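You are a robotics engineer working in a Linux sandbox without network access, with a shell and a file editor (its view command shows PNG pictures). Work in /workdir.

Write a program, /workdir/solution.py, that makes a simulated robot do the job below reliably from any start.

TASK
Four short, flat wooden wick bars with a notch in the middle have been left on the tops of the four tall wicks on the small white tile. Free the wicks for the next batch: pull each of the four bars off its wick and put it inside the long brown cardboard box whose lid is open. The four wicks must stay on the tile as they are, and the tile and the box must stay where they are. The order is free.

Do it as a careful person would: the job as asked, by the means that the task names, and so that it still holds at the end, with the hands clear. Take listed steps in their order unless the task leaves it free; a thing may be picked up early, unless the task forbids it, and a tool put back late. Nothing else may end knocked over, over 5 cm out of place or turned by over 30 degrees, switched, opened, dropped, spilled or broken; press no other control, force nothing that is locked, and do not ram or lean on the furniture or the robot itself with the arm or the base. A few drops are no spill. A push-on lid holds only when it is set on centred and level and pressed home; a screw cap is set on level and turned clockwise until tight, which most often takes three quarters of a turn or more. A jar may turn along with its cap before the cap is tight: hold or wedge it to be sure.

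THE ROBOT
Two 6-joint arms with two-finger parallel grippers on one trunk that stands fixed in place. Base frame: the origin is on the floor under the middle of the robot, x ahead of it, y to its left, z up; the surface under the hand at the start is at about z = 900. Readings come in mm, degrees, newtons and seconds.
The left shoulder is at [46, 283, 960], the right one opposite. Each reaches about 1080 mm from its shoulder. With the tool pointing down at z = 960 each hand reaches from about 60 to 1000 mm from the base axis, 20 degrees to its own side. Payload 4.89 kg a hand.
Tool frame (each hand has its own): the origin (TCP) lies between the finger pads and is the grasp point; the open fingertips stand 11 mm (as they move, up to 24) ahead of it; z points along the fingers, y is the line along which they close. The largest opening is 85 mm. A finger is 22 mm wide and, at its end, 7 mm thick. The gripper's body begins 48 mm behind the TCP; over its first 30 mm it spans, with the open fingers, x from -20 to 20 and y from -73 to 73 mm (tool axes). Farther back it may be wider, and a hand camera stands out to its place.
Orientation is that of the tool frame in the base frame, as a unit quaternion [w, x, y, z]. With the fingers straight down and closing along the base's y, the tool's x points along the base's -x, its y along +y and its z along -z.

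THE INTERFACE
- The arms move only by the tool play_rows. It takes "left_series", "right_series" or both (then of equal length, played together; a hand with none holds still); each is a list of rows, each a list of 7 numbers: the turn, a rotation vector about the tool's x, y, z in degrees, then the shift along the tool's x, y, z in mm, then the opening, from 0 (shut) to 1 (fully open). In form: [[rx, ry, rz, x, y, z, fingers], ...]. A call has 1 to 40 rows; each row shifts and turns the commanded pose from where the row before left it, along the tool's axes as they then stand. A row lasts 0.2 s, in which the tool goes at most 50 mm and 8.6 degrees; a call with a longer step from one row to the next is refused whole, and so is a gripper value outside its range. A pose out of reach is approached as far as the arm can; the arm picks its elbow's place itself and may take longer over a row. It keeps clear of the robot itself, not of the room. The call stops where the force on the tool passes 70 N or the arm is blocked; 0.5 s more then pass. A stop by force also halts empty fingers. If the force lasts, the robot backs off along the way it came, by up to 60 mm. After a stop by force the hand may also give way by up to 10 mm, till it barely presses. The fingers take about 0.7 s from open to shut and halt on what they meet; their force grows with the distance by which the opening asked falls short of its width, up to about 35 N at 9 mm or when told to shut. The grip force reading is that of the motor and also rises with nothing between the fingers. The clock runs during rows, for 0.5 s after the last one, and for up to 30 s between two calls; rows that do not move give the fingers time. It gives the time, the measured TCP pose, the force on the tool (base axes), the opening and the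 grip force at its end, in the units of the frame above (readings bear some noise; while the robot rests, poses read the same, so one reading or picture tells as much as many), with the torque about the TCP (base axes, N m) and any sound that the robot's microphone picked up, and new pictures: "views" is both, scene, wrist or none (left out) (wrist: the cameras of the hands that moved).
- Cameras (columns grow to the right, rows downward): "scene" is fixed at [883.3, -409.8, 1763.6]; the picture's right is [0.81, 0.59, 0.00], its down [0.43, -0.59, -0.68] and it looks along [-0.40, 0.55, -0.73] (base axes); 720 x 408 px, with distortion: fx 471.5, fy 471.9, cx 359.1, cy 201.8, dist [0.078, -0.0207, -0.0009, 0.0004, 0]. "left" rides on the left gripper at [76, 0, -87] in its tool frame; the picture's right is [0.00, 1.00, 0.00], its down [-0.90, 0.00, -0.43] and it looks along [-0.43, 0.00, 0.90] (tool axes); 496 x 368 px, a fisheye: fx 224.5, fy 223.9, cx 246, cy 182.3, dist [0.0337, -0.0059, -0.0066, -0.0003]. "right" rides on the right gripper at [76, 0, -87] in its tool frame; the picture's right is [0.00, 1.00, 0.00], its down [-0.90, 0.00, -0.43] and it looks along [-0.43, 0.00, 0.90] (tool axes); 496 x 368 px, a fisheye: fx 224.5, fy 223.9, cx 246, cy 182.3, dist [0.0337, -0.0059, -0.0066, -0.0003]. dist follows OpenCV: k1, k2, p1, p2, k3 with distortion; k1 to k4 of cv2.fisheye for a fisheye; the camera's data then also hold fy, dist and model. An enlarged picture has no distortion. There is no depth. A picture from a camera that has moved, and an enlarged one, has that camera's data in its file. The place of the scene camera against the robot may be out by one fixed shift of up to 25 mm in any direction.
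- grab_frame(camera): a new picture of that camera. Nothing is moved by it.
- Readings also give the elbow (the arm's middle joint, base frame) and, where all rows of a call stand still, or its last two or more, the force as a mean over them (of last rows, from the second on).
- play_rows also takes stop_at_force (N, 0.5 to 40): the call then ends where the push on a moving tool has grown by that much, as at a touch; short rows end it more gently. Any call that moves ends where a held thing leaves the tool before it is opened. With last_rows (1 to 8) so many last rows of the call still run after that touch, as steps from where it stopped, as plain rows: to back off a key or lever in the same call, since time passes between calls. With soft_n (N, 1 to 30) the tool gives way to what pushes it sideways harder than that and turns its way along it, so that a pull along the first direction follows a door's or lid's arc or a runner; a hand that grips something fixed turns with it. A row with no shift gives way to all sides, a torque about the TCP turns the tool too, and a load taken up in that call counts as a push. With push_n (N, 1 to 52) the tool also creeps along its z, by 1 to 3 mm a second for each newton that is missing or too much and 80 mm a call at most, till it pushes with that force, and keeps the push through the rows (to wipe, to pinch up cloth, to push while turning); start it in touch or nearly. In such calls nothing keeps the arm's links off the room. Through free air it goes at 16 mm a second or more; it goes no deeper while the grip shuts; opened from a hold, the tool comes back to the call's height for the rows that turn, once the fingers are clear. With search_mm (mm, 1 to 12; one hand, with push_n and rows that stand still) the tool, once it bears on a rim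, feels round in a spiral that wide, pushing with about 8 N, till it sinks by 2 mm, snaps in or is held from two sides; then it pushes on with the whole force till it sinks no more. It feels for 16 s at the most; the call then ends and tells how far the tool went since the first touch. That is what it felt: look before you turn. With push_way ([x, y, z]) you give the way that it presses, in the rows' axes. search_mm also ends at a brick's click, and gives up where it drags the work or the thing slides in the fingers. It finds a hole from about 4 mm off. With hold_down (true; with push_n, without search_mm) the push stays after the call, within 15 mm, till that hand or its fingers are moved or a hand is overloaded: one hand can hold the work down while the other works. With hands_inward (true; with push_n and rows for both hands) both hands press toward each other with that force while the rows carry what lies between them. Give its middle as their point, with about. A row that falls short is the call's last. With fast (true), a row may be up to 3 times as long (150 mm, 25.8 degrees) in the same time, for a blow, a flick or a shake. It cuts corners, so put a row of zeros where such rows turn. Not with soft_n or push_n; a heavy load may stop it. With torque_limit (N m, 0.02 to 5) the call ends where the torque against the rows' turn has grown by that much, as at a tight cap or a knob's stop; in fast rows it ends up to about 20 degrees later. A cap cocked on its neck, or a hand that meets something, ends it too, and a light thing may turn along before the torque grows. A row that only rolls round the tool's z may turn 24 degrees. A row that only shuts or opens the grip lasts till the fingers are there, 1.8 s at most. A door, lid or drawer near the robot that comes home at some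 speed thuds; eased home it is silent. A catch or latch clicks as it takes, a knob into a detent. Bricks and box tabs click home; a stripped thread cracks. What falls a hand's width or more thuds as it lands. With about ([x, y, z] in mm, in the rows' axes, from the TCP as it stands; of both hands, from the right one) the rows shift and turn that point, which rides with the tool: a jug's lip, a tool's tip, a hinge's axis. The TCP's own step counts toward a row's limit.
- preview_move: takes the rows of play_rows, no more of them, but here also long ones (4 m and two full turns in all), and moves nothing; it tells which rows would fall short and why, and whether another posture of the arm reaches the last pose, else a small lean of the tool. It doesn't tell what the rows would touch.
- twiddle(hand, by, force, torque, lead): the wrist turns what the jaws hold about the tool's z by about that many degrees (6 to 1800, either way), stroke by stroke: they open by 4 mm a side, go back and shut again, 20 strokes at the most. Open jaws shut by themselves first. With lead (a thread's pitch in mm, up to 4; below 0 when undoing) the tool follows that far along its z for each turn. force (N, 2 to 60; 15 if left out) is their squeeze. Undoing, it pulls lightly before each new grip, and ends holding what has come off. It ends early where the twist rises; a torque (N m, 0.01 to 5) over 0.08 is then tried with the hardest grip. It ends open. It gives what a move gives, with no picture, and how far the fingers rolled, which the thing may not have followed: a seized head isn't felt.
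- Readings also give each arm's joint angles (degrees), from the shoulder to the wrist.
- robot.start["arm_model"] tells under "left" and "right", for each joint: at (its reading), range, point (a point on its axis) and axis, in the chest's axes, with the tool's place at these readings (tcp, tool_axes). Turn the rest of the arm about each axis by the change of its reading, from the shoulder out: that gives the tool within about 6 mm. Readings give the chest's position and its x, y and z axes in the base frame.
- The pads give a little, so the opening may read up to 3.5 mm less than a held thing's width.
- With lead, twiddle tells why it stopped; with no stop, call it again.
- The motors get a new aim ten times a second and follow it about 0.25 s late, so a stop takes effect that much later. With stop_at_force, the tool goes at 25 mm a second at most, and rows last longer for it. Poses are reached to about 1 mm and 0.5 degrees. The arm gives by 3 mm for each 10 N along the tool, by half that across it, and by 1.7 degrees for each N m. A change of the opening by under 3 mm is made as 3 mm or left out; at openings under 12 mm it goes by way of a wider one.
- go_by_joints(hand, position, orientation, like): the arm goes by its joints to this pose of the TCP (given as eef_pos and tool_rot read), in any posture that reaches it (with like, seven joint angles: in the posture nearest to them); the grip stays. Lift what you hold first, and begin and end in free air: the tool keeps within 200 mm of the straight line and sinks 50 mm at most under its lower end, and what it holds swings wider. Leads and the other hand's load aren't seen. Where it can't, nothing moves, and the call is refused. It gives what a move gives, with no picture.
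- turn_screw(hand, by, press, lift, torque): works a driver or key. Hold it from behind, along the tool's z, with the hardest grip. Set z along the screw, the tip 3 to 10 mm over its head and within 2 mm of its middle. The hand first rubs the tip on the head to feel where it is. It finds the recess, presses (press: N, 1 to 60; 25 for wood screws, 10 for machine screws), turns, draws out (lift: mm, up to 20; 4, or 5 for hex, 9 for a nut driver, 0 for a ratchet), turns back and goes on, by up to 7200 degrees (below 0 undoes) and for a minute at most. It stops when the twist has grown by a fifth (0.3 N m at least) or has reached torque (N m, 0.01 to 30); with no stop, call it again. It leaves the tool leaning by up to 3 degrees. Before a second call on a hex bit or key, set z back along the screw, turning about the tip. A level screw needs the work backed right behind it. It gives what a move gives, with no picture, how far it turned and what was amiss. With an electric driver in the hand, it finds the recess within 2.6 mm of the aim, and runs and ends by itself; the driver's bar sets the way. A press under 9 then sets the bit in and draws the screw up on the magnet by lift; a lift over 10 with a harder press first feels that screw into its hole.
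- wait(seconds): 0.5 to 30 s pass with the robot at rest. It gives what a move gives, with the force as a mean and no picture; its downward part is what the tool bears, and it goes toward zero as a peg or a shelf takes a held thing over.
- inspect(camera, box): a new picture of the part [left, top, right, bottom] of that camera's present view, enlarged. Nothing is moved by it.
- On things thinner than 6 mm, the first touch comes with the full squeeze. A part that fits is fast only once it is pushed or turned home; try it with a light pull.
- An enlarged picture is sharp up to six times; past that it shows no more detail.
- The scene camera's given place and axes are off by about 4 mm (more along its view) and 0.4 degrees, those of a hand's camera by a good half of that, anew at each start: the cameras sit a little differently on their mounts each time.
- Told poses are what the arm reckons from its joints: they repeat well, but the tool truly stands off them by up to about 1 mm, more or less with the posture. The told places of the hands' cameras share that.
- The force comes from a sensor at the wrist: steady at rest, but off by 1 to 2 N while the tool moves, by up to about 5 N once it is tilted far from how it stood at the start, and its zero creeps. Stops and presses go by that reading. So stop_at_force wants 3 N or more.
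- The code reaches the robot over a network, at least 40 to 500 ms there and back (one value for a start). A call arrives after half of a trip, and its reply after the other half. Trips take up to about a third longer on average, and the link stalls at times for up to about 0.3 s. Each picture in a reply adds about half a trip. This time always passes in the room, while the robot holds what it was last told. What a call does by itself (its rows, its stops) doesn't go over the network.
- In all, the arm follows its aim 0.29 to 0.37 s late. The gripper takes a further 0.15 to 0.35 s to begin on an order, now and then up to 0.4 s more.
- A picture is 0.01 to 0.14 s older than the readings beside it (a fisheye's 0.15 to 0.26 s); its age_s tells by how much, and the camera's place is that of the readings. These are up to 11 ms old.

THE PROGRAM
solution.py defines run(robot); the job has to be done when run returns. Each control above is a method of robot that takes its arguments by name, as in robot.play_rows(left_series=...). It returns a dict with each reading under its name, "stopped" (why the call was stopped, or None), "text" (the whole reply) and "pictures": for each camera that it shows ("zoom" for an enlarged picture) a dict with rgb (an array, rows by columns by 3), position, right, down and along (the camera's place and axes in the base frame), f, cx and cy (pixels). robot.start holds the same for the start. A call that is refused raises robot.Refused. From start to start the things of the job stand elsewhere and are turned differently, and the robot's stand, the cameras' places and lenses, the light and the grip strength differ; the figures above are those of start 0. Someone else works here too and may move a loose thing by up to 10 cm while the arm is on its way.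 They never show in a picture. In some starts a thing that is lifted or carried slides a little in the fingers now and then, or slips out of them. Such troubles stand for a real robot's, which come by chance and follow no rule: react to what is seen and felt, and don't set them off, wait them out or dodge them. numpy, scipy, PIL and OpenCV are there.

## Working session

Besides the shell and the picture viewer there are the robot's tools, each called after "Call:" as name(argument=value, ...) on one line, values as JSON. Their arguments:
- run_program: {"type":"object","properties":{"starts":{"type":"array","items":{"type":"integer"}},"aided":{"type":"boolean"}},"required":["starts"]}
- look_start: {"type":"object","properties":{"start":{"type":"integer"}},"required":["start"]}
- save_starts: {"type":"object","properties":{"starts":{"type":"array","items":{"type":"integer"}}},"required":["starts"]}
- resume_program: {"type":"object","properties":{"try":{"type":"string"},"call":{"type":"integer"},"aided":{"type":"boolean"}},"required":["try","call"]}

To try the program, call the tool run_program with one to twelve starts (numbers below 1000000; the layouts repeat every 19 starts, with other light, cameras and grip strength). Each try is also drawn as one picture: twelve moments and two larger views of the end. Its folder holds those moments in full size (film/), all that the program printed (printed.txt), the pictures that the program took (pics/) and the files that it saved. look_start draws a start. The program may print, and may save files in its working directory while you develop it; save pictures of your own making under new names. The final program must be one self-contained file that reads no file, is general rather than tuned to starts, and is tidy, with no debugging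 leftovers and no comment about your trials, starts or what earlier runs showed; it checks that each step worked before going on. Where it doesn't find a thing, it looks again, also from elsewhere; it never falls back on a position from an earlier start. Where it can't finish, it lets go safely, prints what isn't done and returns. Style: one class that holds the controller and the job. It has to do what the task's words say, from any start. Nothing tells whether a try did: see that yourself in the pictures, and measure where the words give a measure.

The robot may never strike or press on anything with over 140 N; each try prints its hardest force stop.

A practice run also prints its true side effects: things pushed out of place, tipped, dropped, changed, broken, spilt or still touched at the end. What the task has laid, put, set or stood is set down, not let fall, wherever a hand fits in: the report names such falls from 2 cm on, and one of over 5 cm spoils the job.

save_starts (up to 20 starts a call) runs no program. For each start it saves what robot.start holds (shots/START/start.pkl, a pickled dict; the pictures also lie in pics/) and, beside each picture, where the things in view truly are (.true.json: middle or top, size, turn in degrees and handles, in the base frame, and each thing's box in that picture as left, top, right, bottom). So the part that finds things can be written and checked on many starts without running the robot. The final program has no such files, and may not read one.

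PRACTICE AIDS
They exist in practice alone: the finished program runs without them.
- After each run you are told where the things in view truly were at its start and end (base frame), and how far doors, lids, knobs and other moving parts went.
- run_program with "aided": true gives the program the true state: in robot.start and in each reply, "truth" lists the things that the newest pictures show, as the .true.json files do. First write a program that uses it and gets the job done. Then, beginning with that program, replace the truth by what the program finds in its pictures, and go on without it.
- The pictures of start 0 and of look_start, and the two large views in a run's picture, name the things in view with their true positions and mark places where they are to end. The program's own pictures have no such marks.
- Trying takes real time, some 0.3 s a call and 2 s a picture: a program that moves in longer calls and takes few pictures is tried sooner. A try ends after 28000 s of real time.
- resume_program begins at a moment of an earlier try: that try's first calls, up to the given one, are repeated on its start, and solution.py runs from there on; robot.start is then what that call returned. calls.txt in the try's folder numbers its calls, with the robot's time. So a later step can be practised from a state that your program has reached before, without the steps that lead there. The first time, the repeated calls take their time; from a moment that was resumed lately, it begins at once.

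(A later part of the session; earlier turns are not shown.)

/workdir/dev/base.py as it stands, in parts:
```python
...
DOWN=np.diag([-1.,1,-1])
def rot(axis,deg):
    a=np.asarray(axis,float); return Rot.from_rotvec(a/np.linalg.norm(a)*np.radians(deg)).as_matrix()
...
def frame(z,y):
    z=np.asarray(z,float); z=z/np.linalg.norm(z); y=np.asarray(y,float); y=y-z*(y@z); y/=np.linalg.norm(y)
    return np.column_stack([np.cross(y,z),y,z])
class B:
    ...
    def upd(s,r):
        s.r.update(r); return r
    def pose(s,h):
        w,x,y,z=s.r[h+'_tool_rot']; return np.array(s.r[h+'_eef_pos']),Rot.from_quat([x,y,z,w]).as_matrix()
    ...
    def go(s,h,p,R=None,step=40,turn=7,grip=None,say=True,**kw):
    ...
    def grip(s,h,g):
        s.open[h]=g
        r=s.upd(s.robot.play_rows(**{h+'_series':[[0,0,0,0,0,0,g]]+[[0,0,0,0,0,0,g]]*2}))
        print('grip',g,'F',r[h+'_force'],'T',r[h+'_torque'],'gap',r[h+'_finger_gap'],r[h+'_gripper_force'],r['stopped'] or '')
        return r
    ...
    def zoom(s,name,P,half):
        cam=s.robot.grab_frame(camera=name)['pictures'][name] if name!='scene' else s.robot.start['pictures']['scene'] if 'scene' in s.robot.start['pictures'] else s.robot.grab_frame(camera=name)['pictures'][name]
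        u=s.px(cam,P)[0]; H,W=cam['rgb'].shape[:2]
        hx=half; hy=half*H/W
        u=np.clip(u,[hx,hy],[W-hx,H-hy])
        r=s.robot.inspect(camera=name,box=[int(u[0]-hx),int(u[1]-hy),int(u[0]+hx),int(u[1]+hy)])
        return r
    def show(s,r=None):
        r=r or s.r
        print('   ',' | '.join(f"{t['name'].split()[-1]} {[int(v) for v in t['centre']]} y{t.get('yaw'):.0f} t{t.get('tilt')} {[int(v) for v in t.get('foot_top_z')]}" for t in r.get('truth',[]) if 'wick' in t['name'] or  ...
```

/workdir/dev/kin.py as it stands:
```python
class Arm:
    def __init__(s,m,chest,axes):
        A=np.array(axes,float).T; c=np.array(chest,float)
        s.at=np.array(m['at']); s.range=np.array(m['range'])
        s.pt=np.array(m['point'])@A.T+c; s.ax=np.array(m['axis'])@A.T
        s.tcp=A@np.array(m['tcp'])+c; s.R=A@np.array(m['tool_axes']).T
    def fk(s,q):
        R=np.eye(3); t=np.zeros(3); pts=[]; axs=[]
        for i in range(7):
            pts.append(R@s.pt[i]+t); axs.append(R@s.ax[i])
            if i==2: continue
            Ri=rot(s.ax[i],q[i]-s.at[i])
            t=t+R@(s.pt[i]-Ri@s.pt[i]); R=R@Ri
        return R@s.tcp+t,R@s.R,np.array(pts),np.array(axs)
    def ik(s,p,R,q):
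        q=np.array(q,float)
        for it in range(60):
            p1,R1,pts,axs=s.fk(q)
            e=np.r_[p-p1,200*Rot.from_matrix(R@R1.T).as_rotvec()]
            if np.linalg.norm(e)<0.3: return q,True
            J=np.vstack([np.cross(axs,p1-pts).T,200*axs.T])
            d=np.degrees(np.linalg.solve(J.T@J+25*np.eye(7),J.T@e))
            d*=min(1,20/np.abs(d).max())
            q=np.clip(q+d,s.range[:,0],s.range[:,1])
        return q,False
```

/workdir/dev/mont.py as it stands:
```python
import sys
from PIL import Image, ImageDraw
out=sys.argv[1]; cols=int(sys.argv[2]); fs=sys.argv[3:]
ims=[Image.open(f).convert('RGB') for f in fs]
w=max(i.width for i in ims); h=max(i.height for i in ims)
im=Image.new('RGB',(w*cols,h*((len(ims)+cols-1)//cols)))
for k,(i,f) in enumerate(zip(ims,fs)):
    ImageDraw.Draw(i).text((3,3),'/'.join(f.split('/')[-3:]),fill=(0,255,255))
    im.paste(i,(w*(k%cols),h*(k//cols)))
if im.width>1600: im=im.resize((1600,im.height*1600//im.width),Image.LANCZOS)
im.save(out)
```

```bash
cd /workdir; D=$(ls -d runs/* | tail -1); cat $D/printed.txt; python3 dev/mont.py pics/m1.png 6 $(ls $D/pics/*zoom.png | head -12)
```

```text
== yaw,roll 0 28
go left [ 806.    19.5 1065.5] err [-0.5  0.  -1. ] 0.1 F [1.6, 2.2, -1.1] T [-0.36, 0.06, -0.23] gap 38.9 0.2 q [8.0, 35.3, 0.0, 76.9, 146.6, 49.1, 99.3]  
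    bar [810, 11, 1058] y-90 t5 [1052, 1064] | box [303, 25, 969] y-88 t0 [900, 1038] | bar [871, 24, 1058] y-90 t7 [1051, 1065] | bar [815, 117, 1058] y-90 t4 [1053, 1064] | bar [865, 119, 1058] y-90 t5 [1052, 1064] | wick [810, 11, 982] y-90 t0 [907, 1057] | wick [870, 25, 982] y-90 t0 [907, 1057] | wick [815, 117, 982] y-90 t0 [907, 1057] | tile [840, 70, 903] y-90 t0 [900, 907]
grip 0 F [1.4, 2.3, -1.3] T [-0.39, 0.04, -0.23] gap 3.0 30.4 
    bar [807, 10, 1062] y-90 t62 [1053, 1070] | box [303, 25, 969] y-88 t0 [900, 1038] | bar [874, 24, 1058] y-89 t8 [1050, 1066] | bar [816, 114, 1058] y-91 t19 [1039, 1077] | bar [866, 118, 1058] y-89 t7 [1052, 1065] | wick [847, 5, 988] y-87 t29 [918, 1058] | wick [873, 25, 982] y-89 t0 [907, 1057] | wick [816, 115, 982] y-89 t0 [907, 1057] | tile [842, 69, 903] y-89 t0 [900, 907]
go left [ 806.    19.5 1105.5] err [-0.4 -0.1  0.2] 0.1 F [1.4, 2.4, -1.5] T [-0.42, 0.04, -0.23] gap 3.0 29.9 q [8.0, 33.4, 0.0, 73.7, 141.4, 49.1, 99.3]  
3.0
    bar [807, 10, 1103] y-90 t62 [1094, 1111] | box [303, 25, 969] y-88 t0 [900, 1038] | bar [874, 24, 1058] y-89 t8 [1050, 1066] | bar [816, 114, 1058] y-91 t19 [1039, 1077] | bar [866, 118, 1058] y-89 t7 [1052, 1065] | wick [847, 5, 1029] y-87 t28 [959, 1099] | wick [873, 25, 982] y-89 t0 [907, 1057] | wick [816, 115, 982] y-89 t0 [907, 1057] | tile [842, 69, 903] y-89 t0 [900, 907]
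grip 0.45 F [2.0, 2.0, -1.2] T [-0.35, 0.09, -0.26] gap 38.1 0.1 
== yaw,roll 25 0
go left [ 811.4  124.7 1066.5] err [-0.7 -0.1 -0.7] 0.1 F [1.4, 2.1, -0.9] T [-0.35, 0.08, -0.18] gap 38.1 0.0 q [0.6, 30.7, 0.0, 78.4, 132.4, 50.4, 124.0]  
    bar [636, 188, 910] y-90 t172 [900, 919] | box [303, 25, 969] y-88 t0 [900, 1038] | bar [874, 24, 1058] y-89 t8 [1050, 1066] | bar [816, 115, 1058] y-88 t4 [1055, 1062] | bar [866, 118, 1058] y-89 t7 [1052, 1065] | wick [816, 115, 982] y-89 t0 [907, 1057] | wick [866, 119, 982] y-89 t0 [907, 1057] | wick [873, 25, 982] y-89 t0 [907, 1057] | tile [842, 69, 903] y-89 t0 [900, 907]
grip 0 F [1.5, 2.1, -0.9] T [-0.34, 0.1, -0.19] gap 18.1 34.9 
    bar [636, 188, 910] y-90 t172 [900, 919] | box [303, 25, 969] y-88 t0 [900, 1038] | bar [874, 24, 1058] y-89 t8 [1050, 1066] | bar [816, 113, 1058] y-65 t8 [1049, 1068] | bar [866, 118, 1058] y-89 t7 [1052, 1065] | wick [816, 114, 982] y-89 t1 [907, 1057] | wick [866, 119, 982] y-89 t0 [907, 1057] | wick [873, 25, 982] y-89 t0 [907, 1057] | tile [842, 69, 903] y-89 t0 [900, 907]
go left [ 811.4  124.7 1106.5] err [ 0.3 -0.4  0. ] 0.4 F [1.6, 1.8, -1.4] T [-0.37, 0.07, -0.2] gap 18.1 34.1 q [0.5, 29.4, 0.0, 74.2, 126.6, 50.1, 124.1]  
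18.1
    bar [636, 188, 910] y-90 t172 [900, 919] | box [303, 25, 969] y-88 t0 [900, 1038] | bar [874, 24, 1058] y-89 t8 [1050, 1066] | bar [817, 113, 1099] y-65 t8 [1090, 1108] | bar [866, 118, 1058] y-89 t7 [1052, 1065] | wick [816, 115, 982] y-89 t0 [907, 1057] | wick [866, 119, 982] y-89 t0 [907, 1057] | wick [873, 25, 982] y-89 t0 [907, 1057] | tile [842, 69, 903] y-89 t0 [900, 907]
grip 0.45 F [1.2, 1.8, -0.9] T [-0.31, 0.05, -0.16] gap 38.1 0.1 
== yaw,roll 15 15
go left [ 866.7   31.6 1066.2] err [-0.3  0.1  0. ] 0.4 F [1.3, 2.0, -0.4] T [-0.28, 0.08, -0.18] gap 38.1 0.0 q [7.8, 41.5, 0.0, 63.7, 138.6, 54.3, 117.8]  
    bar [640, 190, 910] y-85 t171 [900, 920] | box [303, 25, 969] y-88 t0 [900, 1038] | bar [874, 24, 1058] y-89 t8 [1050, 1066] | bar [597, 185, 908] y-80 t173 [900, 916] | bar [866, 118, 1058] y-89 t7 [1052, 1065] | wick [873, 25, 982] y-89 t0 [907, 1057] | wick [816, 115, 982] y-89 t0 [907, 1057] | tile [842, 69, 903] y-89 t0 [900, 907]
grip 0 F [1.5, 2.1, -0.9] T [-0.34, 0.07, -0.21] gap 3.0 29.9 
    bar [640, 190, 910] y-85 t171 [900, 920] | box [303, 25, 969] y-88 t0 [900, 1038] | bar [869, 23, 1066] y-75 t75 [1056, 1075] | bar [597, 185, 908] y-80 t173 [900, 916] | bar [866, 118, 1058] y-95 t22 [1038, 1078] | wick [890, 29, 984] y-94 t15 [909, 1059] | wick [816, 115, 982] y-89 t0 [907, 1057] | tile [842, 69, 903] y-89 t0 [900, 907]
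go left [ 866.7   31.6 1106.2] err [ 0.2 -0.2 -0.1] 0.2 F [1.1, 2.1, -1.6] T [-0.4, -0.01, -0.19] gap 3.0 30.1 q [7.9, 40.3, 0.0, 59.5, 132.8, 54.7, 117.6]  
3.0
    bar [640, 190, 910] y-85 t171 [900, 920] | box [303, 25, 969] y-88 t0 [900, 1038] | bar [869, 23, 1105] y-75 t75 [1096, 1114] | bar [597, 185, 908] y-80 t173 [900, 916] | bar [866, 118, 1058] y-95 t22 [1038, 1078] | wick [890, 29, 1024] y-94 t15 [949, 1099] | wick [816, 115, 982] y-89 t0 [907, 1057] | tile [842, 69, 903] y-89 t0 [900, 907]
grip 0.45 F [1.3, 1.6, -1.6] T [-0.36, 0.02, -0.17] gap 38.1 0.1 
== yaw,roll 0 0
go left [ 870.   127.5 1066.5] err [ 0.   0.1 -0.2] 0.3 F [0.8, 1.3, 0.3] T [-0.16, 0.07, -0.07] gap 38.1 0.2 q [-0.9, 48.1, 0.0, 42.6, 89.8, 45.1, 88.9]  
    bar [647, 192, 910] y-88 t172 [900, 919] | box [303, 25, 969] y-88 t0 [900, 1038] | bar [611, 226, 911] y-94 t9 [900, 921] | bar [598, 185, 910] y-81 t171 [900, 919] | bar [866, 118, 1058] y-95 t22 [1038, 1078] | wick [866, 119, 982] y-89 t0 [907, 1057] | wick [816, 115, 982] y-89 t0 [907, 1057] | tile [842, 69, 903] y-89 t0 [900, 907]
grip 0 F [0.3, 1.1, 0.0] T [-0.15, 0.02, -0.02] gap 2.2 29.2 
    bar [647, 192, 910] y-88 t172 [900, 919] | box [303, 25, 969] y-88 t0 [900, 1038] | bar [611, 226, 911] y-94 t9 [900, 921] | bar [598, 185, 910] y-81 t171 [900, 919] | bar [896, 147, 906] y-57 t152 [900, 911] | wick [870, 119, 982] y-89 t0 [907, 1057] | wick [816, 115, 982] y-89 t0 [907, 1057] | tile [842, 69, 903] y-89 t0 [900, 907]
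go left [ 870.   127.5 1106.5] err [0.5 0.1 0.4] 0.4 F [1.2, 1.0, -0.3] T [-0.18, 0.11, -0.12] gap 2.2 28.8 q [-0.9, 48.9, 0.0, 35.1, 82.7, 45.1, 88.3]  
3.0
    bar [647, 192, 910] y-88 t172 [900, 919] | box [303, 25, 969] y-88 t0 [900, 1038] | bar [611, 226, 911] y-94 t9 [900, 921] | bar [598, 185, 910] y-81 t171 [900, 919] | bar [896, 147, 906] y-57 t152 [900, 911] | wick [870, 119, 1023] y-90 t0 [948, 1098] | wick [816, 115, 982] y-89 t0 [907, 1057] | tile [842, 69, 903] y-89 t0 [900, 907]
grip 0.45 F [1.2, 1.1, 0.3] T [-0.11, 0.11, -0.12] gap 38.1 0.1 
    bar [647, 192, 910] y-88 t172 [900, 919] | box [303, 25, 969] y-88 t0 [900, 1038] | bar [611, 228, 910] y-94 t9 [900, 921] | bar [598, 185, 910] y-81 t171 [900, 919] | bar [896, 147, 906] y-57 t152 [900, 911] | wick [558, 207, 909] y-81 t90 [901, 918] | wick [584, 194, 905] y-98 t92 [891, 918] | wick [816, 115, 982] y-89 t0 [907, 1057]
```

View /workdir/pics/m1.png

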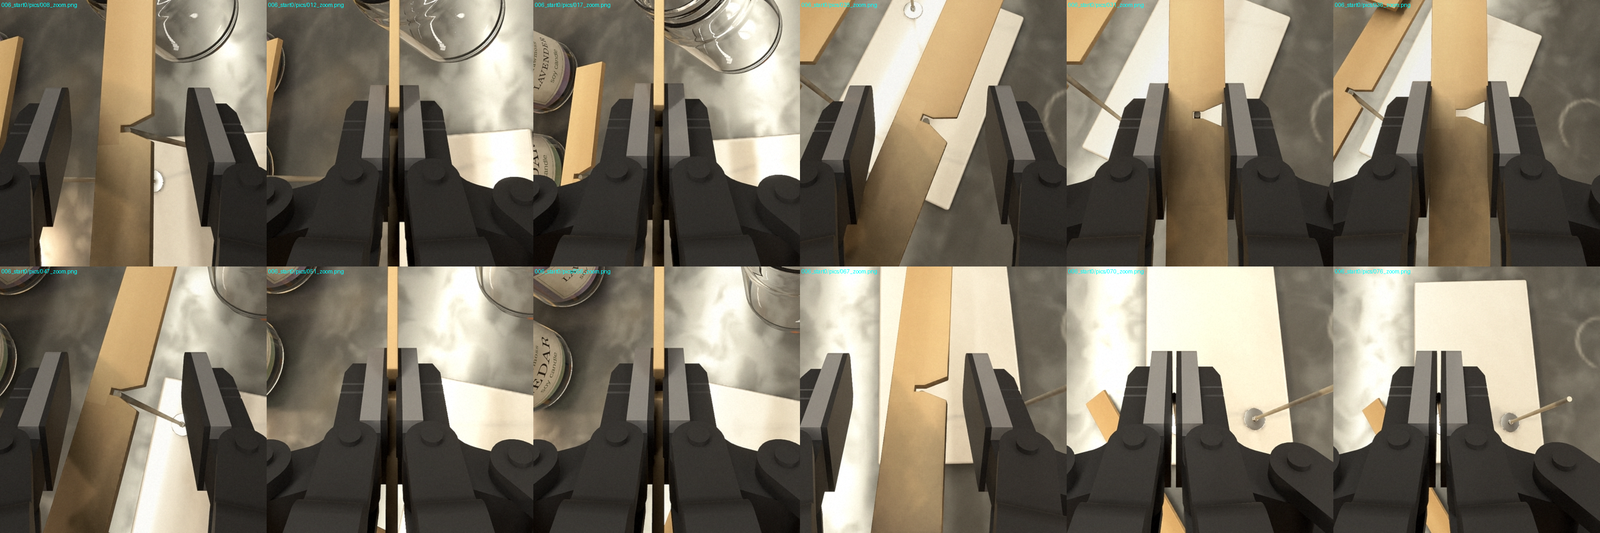

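```bash
cd /workdir; cat > dev/reach.py <<'E'
exec(open('dev/base.py').read()); exec(open('dev/kin.py').read())
s=pickle.load(open('shots/0/start.pkl','rb'))
A={h:Arm(s['arm_model'][h],s['chest position'],s['chest axes']) for h in ('left','right')}
for c in [(915,-39),(921,-26),(910,-39),(971,-26),(965,69),(971,24),(971,74),(971,174),(965,269),(871,-26)]:
    out=[]
    for h,sg in (('left',1),('right',-1)):
      for beta in (45,50,55):
        for yaw in range(0,50,2):
            R0=frame([0,-sg*np.sin(np.radians(beta)),-np.cos(np.radians(beta))],[-sg,0,0])
            R=rot(Z,sg*yaw)@R0
            p=np.array([*c,1058+20])-R[:,2]*18
            q,ok=A[h].ik(p,R,[0,40,0,50,100,45,90] if h=='left' else [0,40,0,50,100,45,90])
            if ok and q[3]>14: out.append(f'{h[0]}{beta}:{yaw}'); break
        else: out.append('-')
    print(c,out)
E
python3 dev/reach.py
```

```text
(915, -39) ['l45:10', 'l50:6', 'l55:4', 'r45:4', 'r50:2', 'r55:0']
(921, -26) ['l45:12', 'l50:8', 'l55:4', 'r45:6', 'r50:4', 'r55:2']
(910, -39) ['l45:8', 'l50:6', 'l55:2', 'r45:2', 'r50:0', 'r55:0']
(971, -26) ['l45:32', 'l50:24', 'l55:20', 'r45:24', 'r50:18', 'r55:14']
(965, 69) ['l45:18', 'l50:14', 'l55:10', 'r45:38', 'r50:30', 'r55:24']
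(971, 24) ['l45:24', 'l50:18', 'l55:14', 'r45:32', 'r50:24', 'r55:20']
(971, 74) ['l45:20', 'l50:16', 'l55:12', 'r45:46', 'r50:34', 'r55:28']
(971, 174) ['l45:16', 'l50:12', 'l55:10', '-', '-', '-']
(965, 269) ['l45:14', 'l50:12', 'l55:10', '-', '-', '-']
(871, -26) ['l45:0', 'l50:0', 'l55:0', 'r45:0', 'r50:0', 'r55:0']
```

```bash
cd /workdir; cat > dev/e4.py <<'E'
class C(B):
    def __init__(s,robot):
        super().__init__(robot); st=robot.start
        s.arm={h:Arm(st['arm_model'][h],st['chest position'],st['chest axes']) for h in ('left','right')}
    def solve(s,h,p,R,bend=12):
        a=s.arm[h]
        for q7 in (0,120,-120):
            q,ok=a.ik(np.array(p,float),R,[10,20,0,70,100,80,q7])
            if ok and q[3]>bend and abs(q[6])<172: return q
    def travel(s,h,p,R):
        p=np.array(p,float); q1=s.solve(h,p,R,5); q0=np.array(s.r[h+'_joint angles']); p0,R0=s.pose(h)
        n=2
        while True:
            Rs=[R0]+[s.arm[h].fk(q0+(q1-q0)*i/n)[1] for i in range(1,n)]+[R]
            rv=[Rot.from_matrix(a.T@b).as_rotvec(degrees=True) for a,b in zip(Rs,Rs[1:])]
            if np.linalg.norm(rv,axis=1).max()<8 and np.linalg.norm(p-p0)/n<42: break
            n+=1
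        rows=[[float(x) for x in (*v,*(Ri.T@(p-p0)/n),s.open[h])] for v,Ri in zip(rv,Rs)]
        for i in range(0,n,40):
            r=s.upd(s.robot.play_rows(**{h+'_series':rows[i:i+40]}))
            if r['stopped']: print('STOP',r['stopped'])
        e=s.pose(h)[0]-p
        if np.linalg.norm(e)>3: print('travel err',e)
def run(robot):
    b=C(robot); T=robot.start['truth']
    bars=sorted([np.array(t['centre']) for t in T if t['name']=='wooden wick bar'],key=lambda c:c[0])
    bars=sorted(bars[:2],key=lambda c:c[1])+sorted(bars[2:],key=lambda c:c[1])
    bc=np.array([t for t in T if t['name']=='two-jar gift box'][0]['centre']); piv=np.array([t for t in T if t['name']=='two-jar gift box lid'][0]['pivot'])
    byaw=[t for t in T if t['name']=='two-jar gift box'][0]['yaw']
    front=rot(Z,byaw)@Y; front*=np.sign(front@(bc-piv))
    mid=np.mean(bars,0)
    b.travel('right',[330,-480,1330],rot(Z,-20)@DOWN)
    Rb=np.column_stack([front,np.cross(-Z,front),-Z])
    for d in (0,6,-6,12,-12):
        if b.solve('left',[*bc[:2],1000],rot(Z,d)@Rb) is not None: Rb=rot(Z,d)@Rb; print('skew',d); break
    b.travel('left',[*bc[:2],1230],DOWN); robot.grab_frame(camera='left'); b.zoom('left',[*bc[:2],1038],130)
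    beta=47
    R0=frame([0,-np.sin(np.radians(beta)),-np.cos(np.radians(beta))],[-1,0,0])
    for off in ([-90,70,110],[-70,140,60]):
        R=rot(Z,35)@R0
        p=mid+off
        while b.solve('left',p,R) is None: p=p-[10,0,0]
        b.travel('left',p,R); b.zoom('left',mid,115)
    for k,c in enumerate(bars):
        for yaw in range(0,40,2):
            R=rot(Z,yaw)@R0; p=c-R[:,2]*18
            if b.solve('left',p+[0,0,12],R) is not None: break
        print('== bar',k,c,'yaw',yaw)
        gap=2*(9/np.cos(np.radians(yaw))+17*np.tan(np.radians(yaw))+5)
        b.open['left']=gap/85
        b.travel('left',p-R[:,2]*75,R)
        b.zoom('left',c,100)
        b.go('left',p-R[:,2]*35,R,say=False)
        b.zoom('left',c,110)
        b.go('left',p,R,step=8,say=False)
        b.go('left',p,R)
        b.show(b.zoom('left',c,110))
        rows=[[0,0,0,0,0,0,float(g/85)] for g in np.arange(gap-3.2,12,-3.2)]+[[0]*7]*2
        b.open['left']=0
        r=b.upd(robot.play_rows(left_series=rows)); print('gap',r['left_finger_gap'],r['left_gripper_force'])
        b.show(b.zoom('left',c,110))
        b.go('left',p+[0,0,10],R,step=3,say=False)
        b.go('left',p+[0,0,10]+[-40,30,40],R,step=20,say=False)
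        b.show(b.zoom('left',b.pose('left')[0]+R[:,2]*18,110))
        b.go('left',[700,p[1]+50,1210],R,say=False)
        along=Rb[:,1]*[-12,12,-12,12][k]
        top=np.array([*bc[:2],1200])+along
        b.travel('left',top,Rb)
        b.show(b.zoom('left',[*bc[:2],1038],150))
        b.go('left',top-[0,0,80],Rb,say=False)
        robot.grab_frame(camera='left')
        b.go('left',top-[0,0,205],Rb,step=20,say=False)
        r=b.go('left',top-[0,0,240],Rb,step=4,stop_at_force=4)
        b.show(b.zoom('left',b.pose('left')[0]+Rb[:,2]*18,110))
        b.grip('left',26/85)
        b.go('left',top-[0,0,80],Rb,step=20,say=False)
        b.show(b.zoom('left',[*bc[:2],950],100))
        b.go('left',top,Rb,say=False)
E
cat dev/base.py dev/kin.py dev/e4.py > solution.py
```

```text
(no output)
```

Call:
run_program(starts=[3], aided=true)

```text
start 3: the program crashed; ended at 2 s after 1 calls; force stops 0; side effects: none; picture: runs/007_start3/film.png
truly, at the start (base frame, mm): wooden wick bar middle [910.0, -39.0, 1058.0], turned -90.0 degrees; two-jar gift box middle [458.0, -225.0, 969.0], turned -69.0 degrees; wooden wick bar middle [971.0, -26.0, 1058.0], turned -90.0 degrees; wooden wick bar middle [915.0, 67.0, 1058.0], turned -90.0 degrees; wooden wick bar middle [965.0, 69.0, 1058.0], turned -90.0 degrees; two-jar gift box lid middle [533.0, -196.0, 1083.0], turned to 125.0 degrees (shut 0.0, open 125.0); candle snuffer middle [585.0, 160.0, 920.0], turned -90.0 degrees; lighter button middle [585.0, -108.0, 923.0], slid to -0.0 (shut 0.0, open 4.0); gold jar lid middle [606.0, -388.0, 908.0], turned -90.0 degrees; snuffer bell middle [585.0, 40.0, 914.0], turned to 0.2 degrees (shut 0.0, open 85.0); long candle lighter middle [585.0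, -141.0, 910.0], turned -90.0 degrees; small gift box lid middle [697.0, 275.0, 949.0], turned to -0.0 degrees (shut 0.0, open 125.0); plain jar candle middle [770.0, -280.0, 964.0], turned -90.0 degrees; gold jar lid middle [685.0, -400.0, 908.0], turned -90.0 degrees; gold jar lid middle [595.0, -480.0, 908.0], turned -90.0 degrees; small gift box middle [700.0, 275.0, 924.0], turned -90.0 degrees
truly, at the end (base frame, mm): wooden wick bar middle [910.0, -39.0, 1058.0], turned -90.0 degrees; two-jar gift box middle [458.0, -225.0, 969.0], turned -69.0 degrees; wooden wick bar middle [971.0, -26.0, 1058.0], turned -90.0 degrees; wooden wick bar middle [915.0, 67.0, 1058.0], turned -90.0 degrees; wooden wick bar middle [965.0, 69.0, 1058.0], turned -90.0 degrees; candle snuffer middle [585.0, 160.0, 920.0], turned -90.0 degrees; snuffer bell middle [585.0, 40.0, 914.0], turned to 0.2 degrees (shut 0.0, open 85.0); small gift box lid middle [697.0, 275.0, 949.0], turned to -0.0 degrees (shut 0.0, open 125.0); two-jar gift box lid middle [533.0, -196.0, 1083.0], turned to 125.0 degrees (shut 0.0, open 125.0); small gift box middle [700.0, 275.0, 924.0], turned -90.0 degrees; plastic wax spatula middle [675.0, -20.0, 906.0], turned -90.0 degrees; long candle lighter middle [585.0, -141.0, 910.0], turned -90.0 degrees; lighter button middle [585.0, -108.0, 923.0], slid to -0.0 (shut 0.0, open 4.0)
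truly, parts that move: two-jar gift box lid turns from 0 (shut) to 125 (open) degrees: 125 at the start, 125 to 125 on the way, 125 at the end; lighter button slides from 0 (shut) to 4 (open) mm: -0 at the start, -0 to -0 on the way, -0 at the end; snuffer bell turns from 0 (shut) to 85 (open) degrees: 0.2 at the start, 0.2 to 0.2 on the way, 0.2 at the end; small gift box lid turns from 0 (shut) to 125 (open) degrees: -0 at the start, -0 to -0 on the way, -0 at the end
skew 0
Traceback (most recent call last):
  File "solution.py", line 122, in run
    b.travel('left',[*bc[:2],1230],DOWN); robot.grab_frame(camera='left'); b.zoom('left',[*bc[:2],1038],130)
    ~~~~~~~~^^^^^^^^^^^^^^^^^^^^^^^^^^^^
  File "solution.py", line 100, in travel
    Rs=[R0]+[s.arm[h].fk(q0+(q1-q0)*i/n)[1] for i in range(1,n)]+[R]
                             ~~^~~
TypeError: unsupported operand type(s) for -: 'NoneType' and 'float'
```

```bash
cd /workdir; D=$(ls -d runs/* | tail -1); cut -c1-420 $D/printed.txt | sed 's/ | tile.*//; s/ | box [^|]*//'; python3 dev/mont.py pics/m1.png 4 $(ls $D/pics/*zoom.png | head -12)
```

```text
skew 0
Traceback (most recent call last):
  File "solution.py", line 122, in run
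    b.travel('left',[*bc[:2],1230],DOWN); robot.grab_frame(camera='left'); b.zoom('left',[*bc[:2],1038],130)
    ~~~~~~~~^^^^^^^^^^^^^^^^^^^^^^^^^^^^
  File "solution.py", line 100, in travel
    Rs=[R0]+[s.arm[h].fk(q0+(q1-q0)*i/n)[1] for i in range(1,n)]+[R]
                             ~~^~~
TypeError: unsupported operand type(s) for -: 'NoneType' and 'float'ls: cannot access 'runs/007_start3/pics/*zoom.png': No such file or directory
Traceback (most recent call last):
  File "/workdir/dev/mont.py", line 5, in <module>
    w=max(i.width for i in ims); h=max(i.height for i in ims)
ValueError: max() iterable argument is empty
```

View /workdir/pics/m1.png

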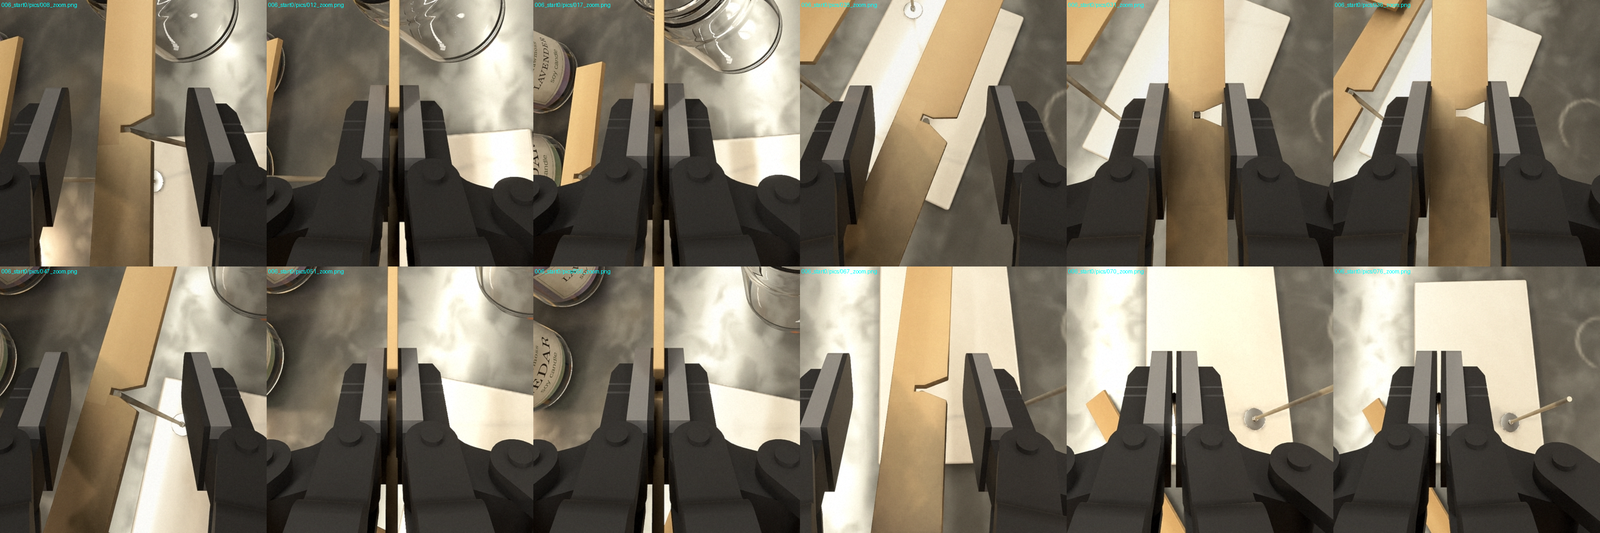

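```bash
cd /workdir; python3 - <<'E'
s=open('dev/e4.py').read()
s=s.replace("'left'","H").replace("(H,'right')","('left','right')").replace("left_series=rows","**{H+'_series':rows}").replace("r['left_finger_gap'],r['left_gripper_force']","r[H+'_finger_gap'],r[H+'_gripper_force']")
s=s.replace("b.travel('right',[330,-480,1330],rot(Z,-20)@DOWN)","H='left' if b.solve('left',[*bc[:2],1230],DOWN) is not None else 'right'; O='right' if H=='left' else 'left'; sg=1 if H=='left' else -1\n    b.travel(O,[330,-sg*480,1330],DOWN)")
s=s.replace("beta=47","beta=52-5*sg").replace("frame([0,-np.sin(np.radians(beta)),-np.cos(np.radians(beta))],[-1,0,0])","frame([0,-sg*np.sin(np.radians(beta)),-np.cos(np.radians(beta))],[-sg,0,0])")
s=s.replace("([-90,70,110],[-70,140,60])","([-90,sg*70,110],[-70,sg*140,60])").replace("rot(Z,35)@R0","rot(Z,sg*35)@R0").replace("rot(Z,yaw)@R0","rot(Z,sg*yaw)@R0").replace("[-40,30,40]","[-40,sg*30,40]").replace("p[1]+50","p[1]+sg*50")
open('dev/e4.py','w').write(s)
E
cat dev/base.py dev/kin.py dev/e4.py > solution.py
```

```text
(no output)
```

Call:
run_program(starts=[3], aided=true)

```text
start 3: the program ran to its end; ended at 151 s after 139 calls; force stops 0; side effects: wick tipped; wick was pushed out of place; wick was to be left alone; picture: runs/008_start3/film.png
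truly, at the start (base frame, mm): wooden wick bar middle [910.0, -39.0, 1058.0], turned -90.0 degrees; two-jar gift box middle [458.0, -225.0, 969.0], turned -69.0 degrees; wooden wick bar middle [971.0, -26.0, 1058.0], turned -90.0 degrees; wooden wick bar middle [915.0, 67.0, 1058.0], turned -90.0 degrees; wooden wick bar middle [965.0, 69.0, 1058.0], turned -90.0 degrees; two-jar gift box lid middle [533.0, -196.0, 1083.0], turned to 125.0 degrees (shut 0.0, open 125.0); candle snuffer middle [585.0, 160.0, 920.0], turned -90.0 degrees; lighter button middle [585.0, -108.0, 923.0], slid to -0.0 (shut 0.0, open 4.0); gold jar lid middle [606.0, -388.0, 908.0], turned -90.0 degrees; snuffer bell middle [585.0, 40.0, 914.0], turned to 0.2 degrees (shut 0.0, open 85.0); long candle lighter middle [585.0, -141.0, 910.0], turned -90.0 degrees; small gift box lid middle [697.0, 275.0, 949.0], turned to -0.0 degrees (shut 0.0, open 125.0); plain jar candle middle [770.0, -280.0, 964.0], turned -90.0 degrees; gold jar lid middle [685.0, -400.0, 908.0], turned -90.0 degrees; gold jar lid middle [595.0, -480.0, 908.0], turned -90.0 degrees; small gift box middle [700.0, 275.0, 924.0], turned -90.0 degrees
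truly, at the end (base frame, mm): wooden wick bar middle [451.0, -247.0, 935.0], turned 21.0 degrees; two-jar gift box middle [444.0, -229.0, 969.0], turned -69.0 degrees; wooden wick bar middle [910.0, -61.0, 907.0], turned 25.0 degrees; wooden wick bar middle [432.0, -196.0, 935.0], turned 21.0 degrees; wooden wick bar middle [965.0, 69.0, 1058.0], turned -90.0 degrees; two-jar gift box lid middle [519.0, -200.0, 1083.0], turned to 125.0 degrees (shut 0.0, open 125.0); tabbed wick middle [503.0, -220.0, 1064.0], turned -162.0 degrees; lighter button middle [585.0, -108.0, 923.0], slid to -0.0 (shut 0.0, open 4.0); long candle lighter middle [585.0, -141.0, 910.0], turned -90.0 degrees; gold jar lid middle [606.0, -388.0, 908.0], turned -90.0 degrees; snuffer bell middle [585.0, 40.0, 914.0], turned to 0.2 degrees (shut 0.0, open 85.0); plain jar candle middle [770.0, -280.0, 964.0], turned -90.0 degrees; gold jar lid middle [685.0, -400.0, 908.0], turned -90.0 degrees; gold jar lid middle [595.0, -480.0, 908.0], turned -90.0 degrees; plastic wax spatula middle [675.0, -20.0, 906.0], turned -90.0 degrees; candle tin middle [752.0, -112.0, 918.0], turned -90.0 degrees
truly, parts that move: two-jar gift box lid turns from 0 (shut) to 125 (open) degrees: 125 at the start, 117.3 to 125 on the way, 125 at the end; lighter button slides from 0 (shut) to 4 (open) mm: -0 at the start, -0 to -0 on the way, -0 at the end; snuffer bell turns from 0 (shut) to 85 (open) degrees: 0.2 at the start, 0.2 to 0.2 on the way, 0.2 at the end; small gift box lid turns from 0 (shut) to 125 (open) degrees: -0 at the start, -0 to -0 on the way, -0 at the end; large star knob turns from 0 (shut) to 180 (open) degrees: 0 at the start, 0 to 0 on the way, 0 at the end; boss head slides from 40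 (shut) to 60 (open) mm: 40 at the start, 40 to 40 on the way, 40 at the end; tall gift box lid turns from 0 (shut) to 125 (open) degrees: -0 at the start, -0 to -0 on the way, -0 at the end
, 0.0, 16.4, 123.4, 43.3, 136.5] stopped in row 1 (right hand): the arm was blocked (upper arm on something outside); the commanded pose is now the measured one 
    bar [448, -244, 937] y20 t35 [903, 970] | box [443, -231, 967] y-70 t1 [897, 1037] | bar [910, -61, 907] y25 t11 [900, 915] | bar [439, -219, 935] y21 t34 [904, 967] | bar [965, 69, 1058] y-90 t5 [1052, 1064] | wick [965, 69, 982] y-90 t0 [907, 1057] | wick [915, 67, 982] y-90 t0 [907, 1057] | wick [910, -39, 982] y-90 t0 [907, 1057] | tile [940, 20, 903] y-90 t0 [900, 907]
gap 0.0 27.9
    bar [451, -253, 936] y21 t34 [904, 968] | box [443, -232, 967] y-69 t1 [897, 1037] | bar [910, -61, 907] y25 t11 [900, 915] | bar [432, -212, 941] y20 t42 [903, 979] | bar [965, 69, 1058] y-90 t5 [1052, 1064] | wick [965, 69, 982] y-90 t0 [907, 1057] | wick [915, 67, 982] y-90 t0 [907, 1057] | wick [910, -39, 982] y-90 t0 [907, 1057] | tile [940, 20, 903] y-90 t0 [900, 907]
    bar [449, -250, 935] y21 t33 [904, 966] | box [442, -231, 969] y-69 t0 [900, 1038] | bar [910, -61, 907] y25 t11 [900, 915] | bar [432, -207, 935] y21 t33 [904, 966] | bar [965, 69, 1058] y-90 t5 [1052, 1064] | wick [915, 67, 982] y-90 t0 [907, 1057] | wick [965, 69, 982] y-90 t0 [907, 1057] | wick [910, -39, 982] y-90 t0 [907, 1057] | tile [940, 20, 903] y-90 t0 [900, 907]
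    bar [449, -250, 935] y21 t33 [904, 966] | box [442, -231, 969] y-69 t0 [900, 1038] | bar [910, -61, 907] y25 t11 [900, 915] | bar [432, -207, 935] y21 t33 [904, 966] | bar [965, 69, 1058] y-90 t5 [1052, 1064] | wick [499, -217, 1063] y-163 t151 [993, 1133]
go right [ 453.7 -213.8  960. ] err [ 0.2 -0.4  9.9] 0.1 F [0.0, -0.1, 1.2] T [0.02, 0.04, 0.02] gap 0.0 28.4 q [10.1, -3.8, 0.0, 119.9, 116.0, 90.1, -10.9] stopped in row 9 (right hand): the force on the tool changed by as much as was asked; the commanded pose now lies on the row's line, as far along as the tool got 
    bar [452, -248, 938] y21 t29 [910, 966] | box [446, -229, 972] y-69 t4 [900, 1044] | bar [910, -61, 907] y25 t11 [900, 915] | bar [435, -205, 938] y21 t29 [910, 966] | bar [965, 69, 1058] y-90 t5 [1052, 1064] | wick [509, -212, 1062] y-161 t148 [995, 1130]
grip 0.3058823529411765 F [-0.3, -0.3, 1.8] T [0.04, 0.01, 0.03] gap 26.0 0.0 
    bar [451, -247, 935] y21 t33 [904, 966] | box [444, -229, 969] y-69 t0 [900, 1038] | bar [910, -61, 907] y25 t11 [900, 915] | bar [432, -196, 935] y21 t33 [904, 966] | bar [965, 69, 1058] y-90 t5 [1052, 1064] | wick [503, -220, 1064] y-162 t151 [994, 1134]
```

```bash
cd /workdir; D=$(ls -d runs/* | tail -1); cut -c1-420 $D/printed.txt | sed 's/ | tile.*//; s/ | wick.*//; s/ | box [^|]*//'; python3 dev/mont.py pics/m1.png 4 $(ls $D/pics/*zoom.png | head -12)
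```

```text
skew 0
== bar 0 [ 910.  -39. 1058.] yaw 0
go right [ 910.   -54.1 1067.8] err [ 0.1  0.8 -0.6] 0.5 F [-0.4, -1.1, 2.2] T [-0.16, -0.06, 0.01] gap 28.4 0.0 q [2.1, 58.9, 0.0, 28.9, 91.0, 33.5, 94.2]  
    bar [910, -39, 1058] y-90 t5 [1052, 1064]| bar [971, -26, 1058] y-90 t7 [1051, 1065] | bar [915, 67, 1058] y-90 t4 [1053, 1064] | bar [965, 69, 1058] y-90 t5 [1052, 1064]
gap 18.0 34.9
    bar [910, -39, 1058] y-90 t5 [1052, 1064]| bar [971, -26, 1058] y-90 t7 [1051, 1065] | bar [915, 67, 1058] y-90 t4 [1053, 1064] | bar [965, 69, 1058] y-90 t5 [1052, 1064]
    bar [869, -70, 1108] y-90 t6 [1101, 1114]| bar [971, -26, 1058] y-90 t7 [1051, 1065] | bar [915, 67, 1058] y-90 t4 [1053, 1064] | bar [965, 69, 1058] y-90 t5 [1052, 1064]
    bar [463, -236, 1183] y21 t53 [1138, 1228]| bar [971, -26, 1058] y-90 t7 [1051, 1065] | bar [915, 67, 1058] y-90 t4 [1053, 1064] | bar [965, 69, 1058] y-90 t5 [1052, 1064]
go right [ 462.3 -236.2  960. ] err [ 1.2 -0.4  4.3] 0.1 F [-0.2, -0.4, 0.6] T [0.04, 0.01, 0.02] gap 18.0 35.1 q [6.7, -3.7, 0.0, 120.7, 117.0, 89.9, -14.2] stopped in row 9 (right hand): the force on the tool changed by as much as was asked; the commanded pose now lies on the row's line, as far along as the tool got 
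    bar [464, -236, 948] y21 t51 [904, 992]| bar [971, -26, 1058] y-90 t7 [1051, 1065] | bar [915, 67, 1058] y-90 t4 [1053, 1064] | bar [965, 69, 1058] y-90 t5 [1052, 1064]
grip 0.3058823529411765 F [0.1, -0.3, 0.5] T [0.04, 0.02, 0.01] gap 26.0 0.1 
    bar [462, -237, 935] y21 t33 [904, 966]| bar [971, -26, 1058] y-90 t7 [1051, 1065] | bar [915, 67, 1058] y-90 t4 [1053, 1064] | bar [965, 69, 1058] y-90 t5 [1052, 1064]
== bar 1 [ 915.   67. 1058.] yaw 4
go right [ 913.9   51.9 1067.8] err [-0.3 -0.  -0. ] 0.4 F [-0.3, -1.0, 2.0] T [-0.15, -0.03, 0.01] gap 29.9 0.0 q [9.1, 65.2, 0.0, 20.5, 105.1, 35.3, 113.5]  
    bar [462, -237, 935] y21 t33 [904, 966]| bar [971, -26, 1058] y-90 t7 [1051, 1065] | bar [915, 67, 1058] y-90 t4 [1053, 1064] | bar [965, 69, 1058] y-90 t5 [1052, 1064]
gap 18.0 34.5
    bar [462, -237, 935] y21 t33 [904, 966]| bar [971, -26, 1058] y-90 t7 [1051, 1065] | bar [914, 66, 1059] y-94 t11 [1047, 1070] | bar [965, 69, 1058] y-90 t5 [1052, 1064]
    bar [462, -237, 935] y21 t33 [904, 966]| bar [971, -26, 1058] y-90 t7 [1051, 1065] | bar [875, 36, 1109] y-93 t11 [1097, 1121] | bar [965, 69, 1058] y-90 t5 [1052, 1064]
    bar [462, -237, 935] y21 t33 [904, 966]| bar [971, -26, 1058] y-90 t7 [1051, 1065] | bar [454, -213, 1183] y22 t47 [1141, 1224] | bar [965, 69, 1058] y-90 t5 [1052, 1064]
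go right [ 453.7 -213.8  960. ] err [ 0.1 -0.   1.1] 0.4 F [-0.1, 0.2, 0.8] T [-0.03, 0.0, 0.01] gap 18.0 35.1 q [10.1, -3.2, 0.0, 120.8, 117.5, 90.0, -10.5] stopped in row 9 (right hand): the force on the tool changed by as much as was asked; the commanded pose now lies on the row's line, as far along as the tool got 
    bar [462, -237, 935] y21 t33 [904, 966]| bar [971, -26, 1058] y-90 t7 [1051, 1065] | bar [454, -213, 945] y21 t46 [904, 985] | bar [965, 69, 1058] y-90 t5 [1052, 1064]
grip 0.3058823529411765 F [0.0, 0.1, 0.6] T [-0.02, 0.01, 0.01] gap 26.0 0.1 
    bar [464, -241, 935] y21 t33 [904, 966]| bar [971, -26, 1058] y-90 t7 [1051, 1065] | bar [453, -213, 935] y21 t33 [904, 966] | bar [965, 69, 1058] y-90 t5 [1052, 1064]
== bar 2 [ 971.  -26. 1058.] yaw 12
travel err [-0.88364433  1.79195516  2.44856974]
go right [ 967.9  -40.8 1067.8] err [-0.2 -0.   1.1] 0.3 F [-0.2, -0.6, 1.7] T [-0.15, 0.0, 0.01] gap 36.0 0.0 q [3.0, 67.2, 0.0, 17.3, 106.1, 35.7, 116.1]  
    bar [464, -238, 935] y21 t33 [904, 966]| bar [971, -26, 1058] y-90 t7 [1051, 1065] | bar [454, -211, 935] y21 t33 [904, 966] | bar [965, 69, 1058] y-90 t5 [1052, 1064]
gap 2.4 29.1
    bar [463, -240, 935] y20 t33 [904, 966]| bar [910, -61, 907] y25 t11 [900, 915] | bar [453, -212, 935] y20 t33 [904, 966] | bar [965, 69, 1058] y-90 t5 [1052, 1064]
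    bar [460, -242, 935] y18 t33 [904, 966]| bar [910, -61, 907] y25 t11 [900, 915] | bar [451, -214, 935] y18 t33 [904, 966] | bar [965, 69, 1058] y-90 t5 [1052, 1064]
    bar [454, -244, 935] y19 t33 [904, 966]| bar [910, -61, 907] y25 t11 [900, 915] | bar [444, -216, 935] y19 t33 [904, 966] | bar [965, 69, 1058] y-90 t5 [1052, 1064]
go right [ 462.3 -236.2  960. ] err [ 3.9  0.4 54.6] 3.2 F [-0.5, 0.8, 5.6] T [0.02, -0.15, 0.04] gap 2.7 29.1 q [6.4, -7.9, 0.0, 117.3, 112.5, 89.2, -14.5] stopped in row 2 (right hand): the force on the tool changed by as much as was asked; the commanded pose now lies on the row's line, as far along as the tool got 
    bar [446, -250, 936] y20 t32 [906, 967]| bar [910, -61, 907] y25 t11 [900, 915] | bar [436, -223, 936] y20 t32 [906, 967] | bar [965, 69, 1058] y-90 t5 [1052, 1064]
grip 0.3058823529411765 F [0.2, -0.2, 0.5] T [0.02, 0.04, 0.01] gap 26.0 0.1 
    bar [446, -251, 935] y20 t33 [904, 966]| bar [910, -61, 907] y25 t11 [900, 915] | bar [435, -223, 935] y20 t33 [904, 966] | bar [965, 69, 1058] y-90 t5 [1052, 1064]
== bar 3 [ 965.   69. 1058.] yaw 20
go right [ 959.8   54.8 1067.8] err [-1.1 -1.1 13. ] 1.0 F [-0.6, -0.3, 1.2] T [-0.09, -0.03, -0.05] gap 42.0 0.0 q [10.0, 68.7, 0.0, 16.4, 123.4, 43.3, 136.5] stopped in row 1 (right hand): the arm was blocked (upper arm on something outside); the commanded pose is now the measured one 
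    bar [448, -244, 937] y20 t35 [903, 970]| bar [910, -61, 907] y25 t11 [900, 915] | bar [439, -219, 935] y21 t34 [904, 967] | bar [965, 69, 1058] y-90 t5 [1052, 1064]
gap 0.0 27.9
    bar [451, -253, 936] y21 t34 [904, 968]| bar [910, -61, 907] y25 t11 [900, 915] | bar [432, -212, 941] y20 t42 [903, 979] | bar [965, 69, 1058] y-90 t5 [1052, 1064]
    bar [449, -250, 935] y21 t33 [904, 966]| bar [910, -61, 907] y25 t11 [900, 915] | bar [432, -207, 935] y21 t33 [904, 966] | bar [965, 69, 1058] y-90 t5 [1052, 1064]
    bar [449, -250, 935] y21 t33 [904, 966]| bar [910, -61, 907] y25 t11 [900, 915] | bar [432, -207, 935] y21 t33 [904, 966] | bar [965, 69, 1058] y-90 t5 [1052, 1064]
go right [ 453.7 -213.8  960. ] err [ 0.2 -0.4  9.9] 0.1 F [0.0, -0.1, 1.2] T [0.02, 0.04, 0.02] gap 0.0 28.4 q [10.1, -3.8, 0.0, 119.9, 116.0, 90.1, -10.9] stopped in row 9 (right hand): the force on the tool changed by as much as was asked; the commanded pose now lies on the row's line, as far along as the tool got 
    bar [452, -248, 938] y21 t29 [910, 966]| bar [910, -61, 907] y25 t11 [900, 915] | bar [435, -205, 938] y21 t29 [910, 966] | bar [965, 69, 1058] y-90 t5 [1052, 1064]
grip 0.3058823529411765 F [-0.3, -0.3, 1.8] T [0.04, 0.01, 0.03] gap 26.0 0.0 
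    bar [451, -247, 935] y21 t33 [904, 966]| bar [910, -61, 907] y25 t11 [900, 915] | bar [432, -196, 935] y21 t33 [904, 966] | bar [965, 69, 1058] y-90 t5 [1052, 1064]
```

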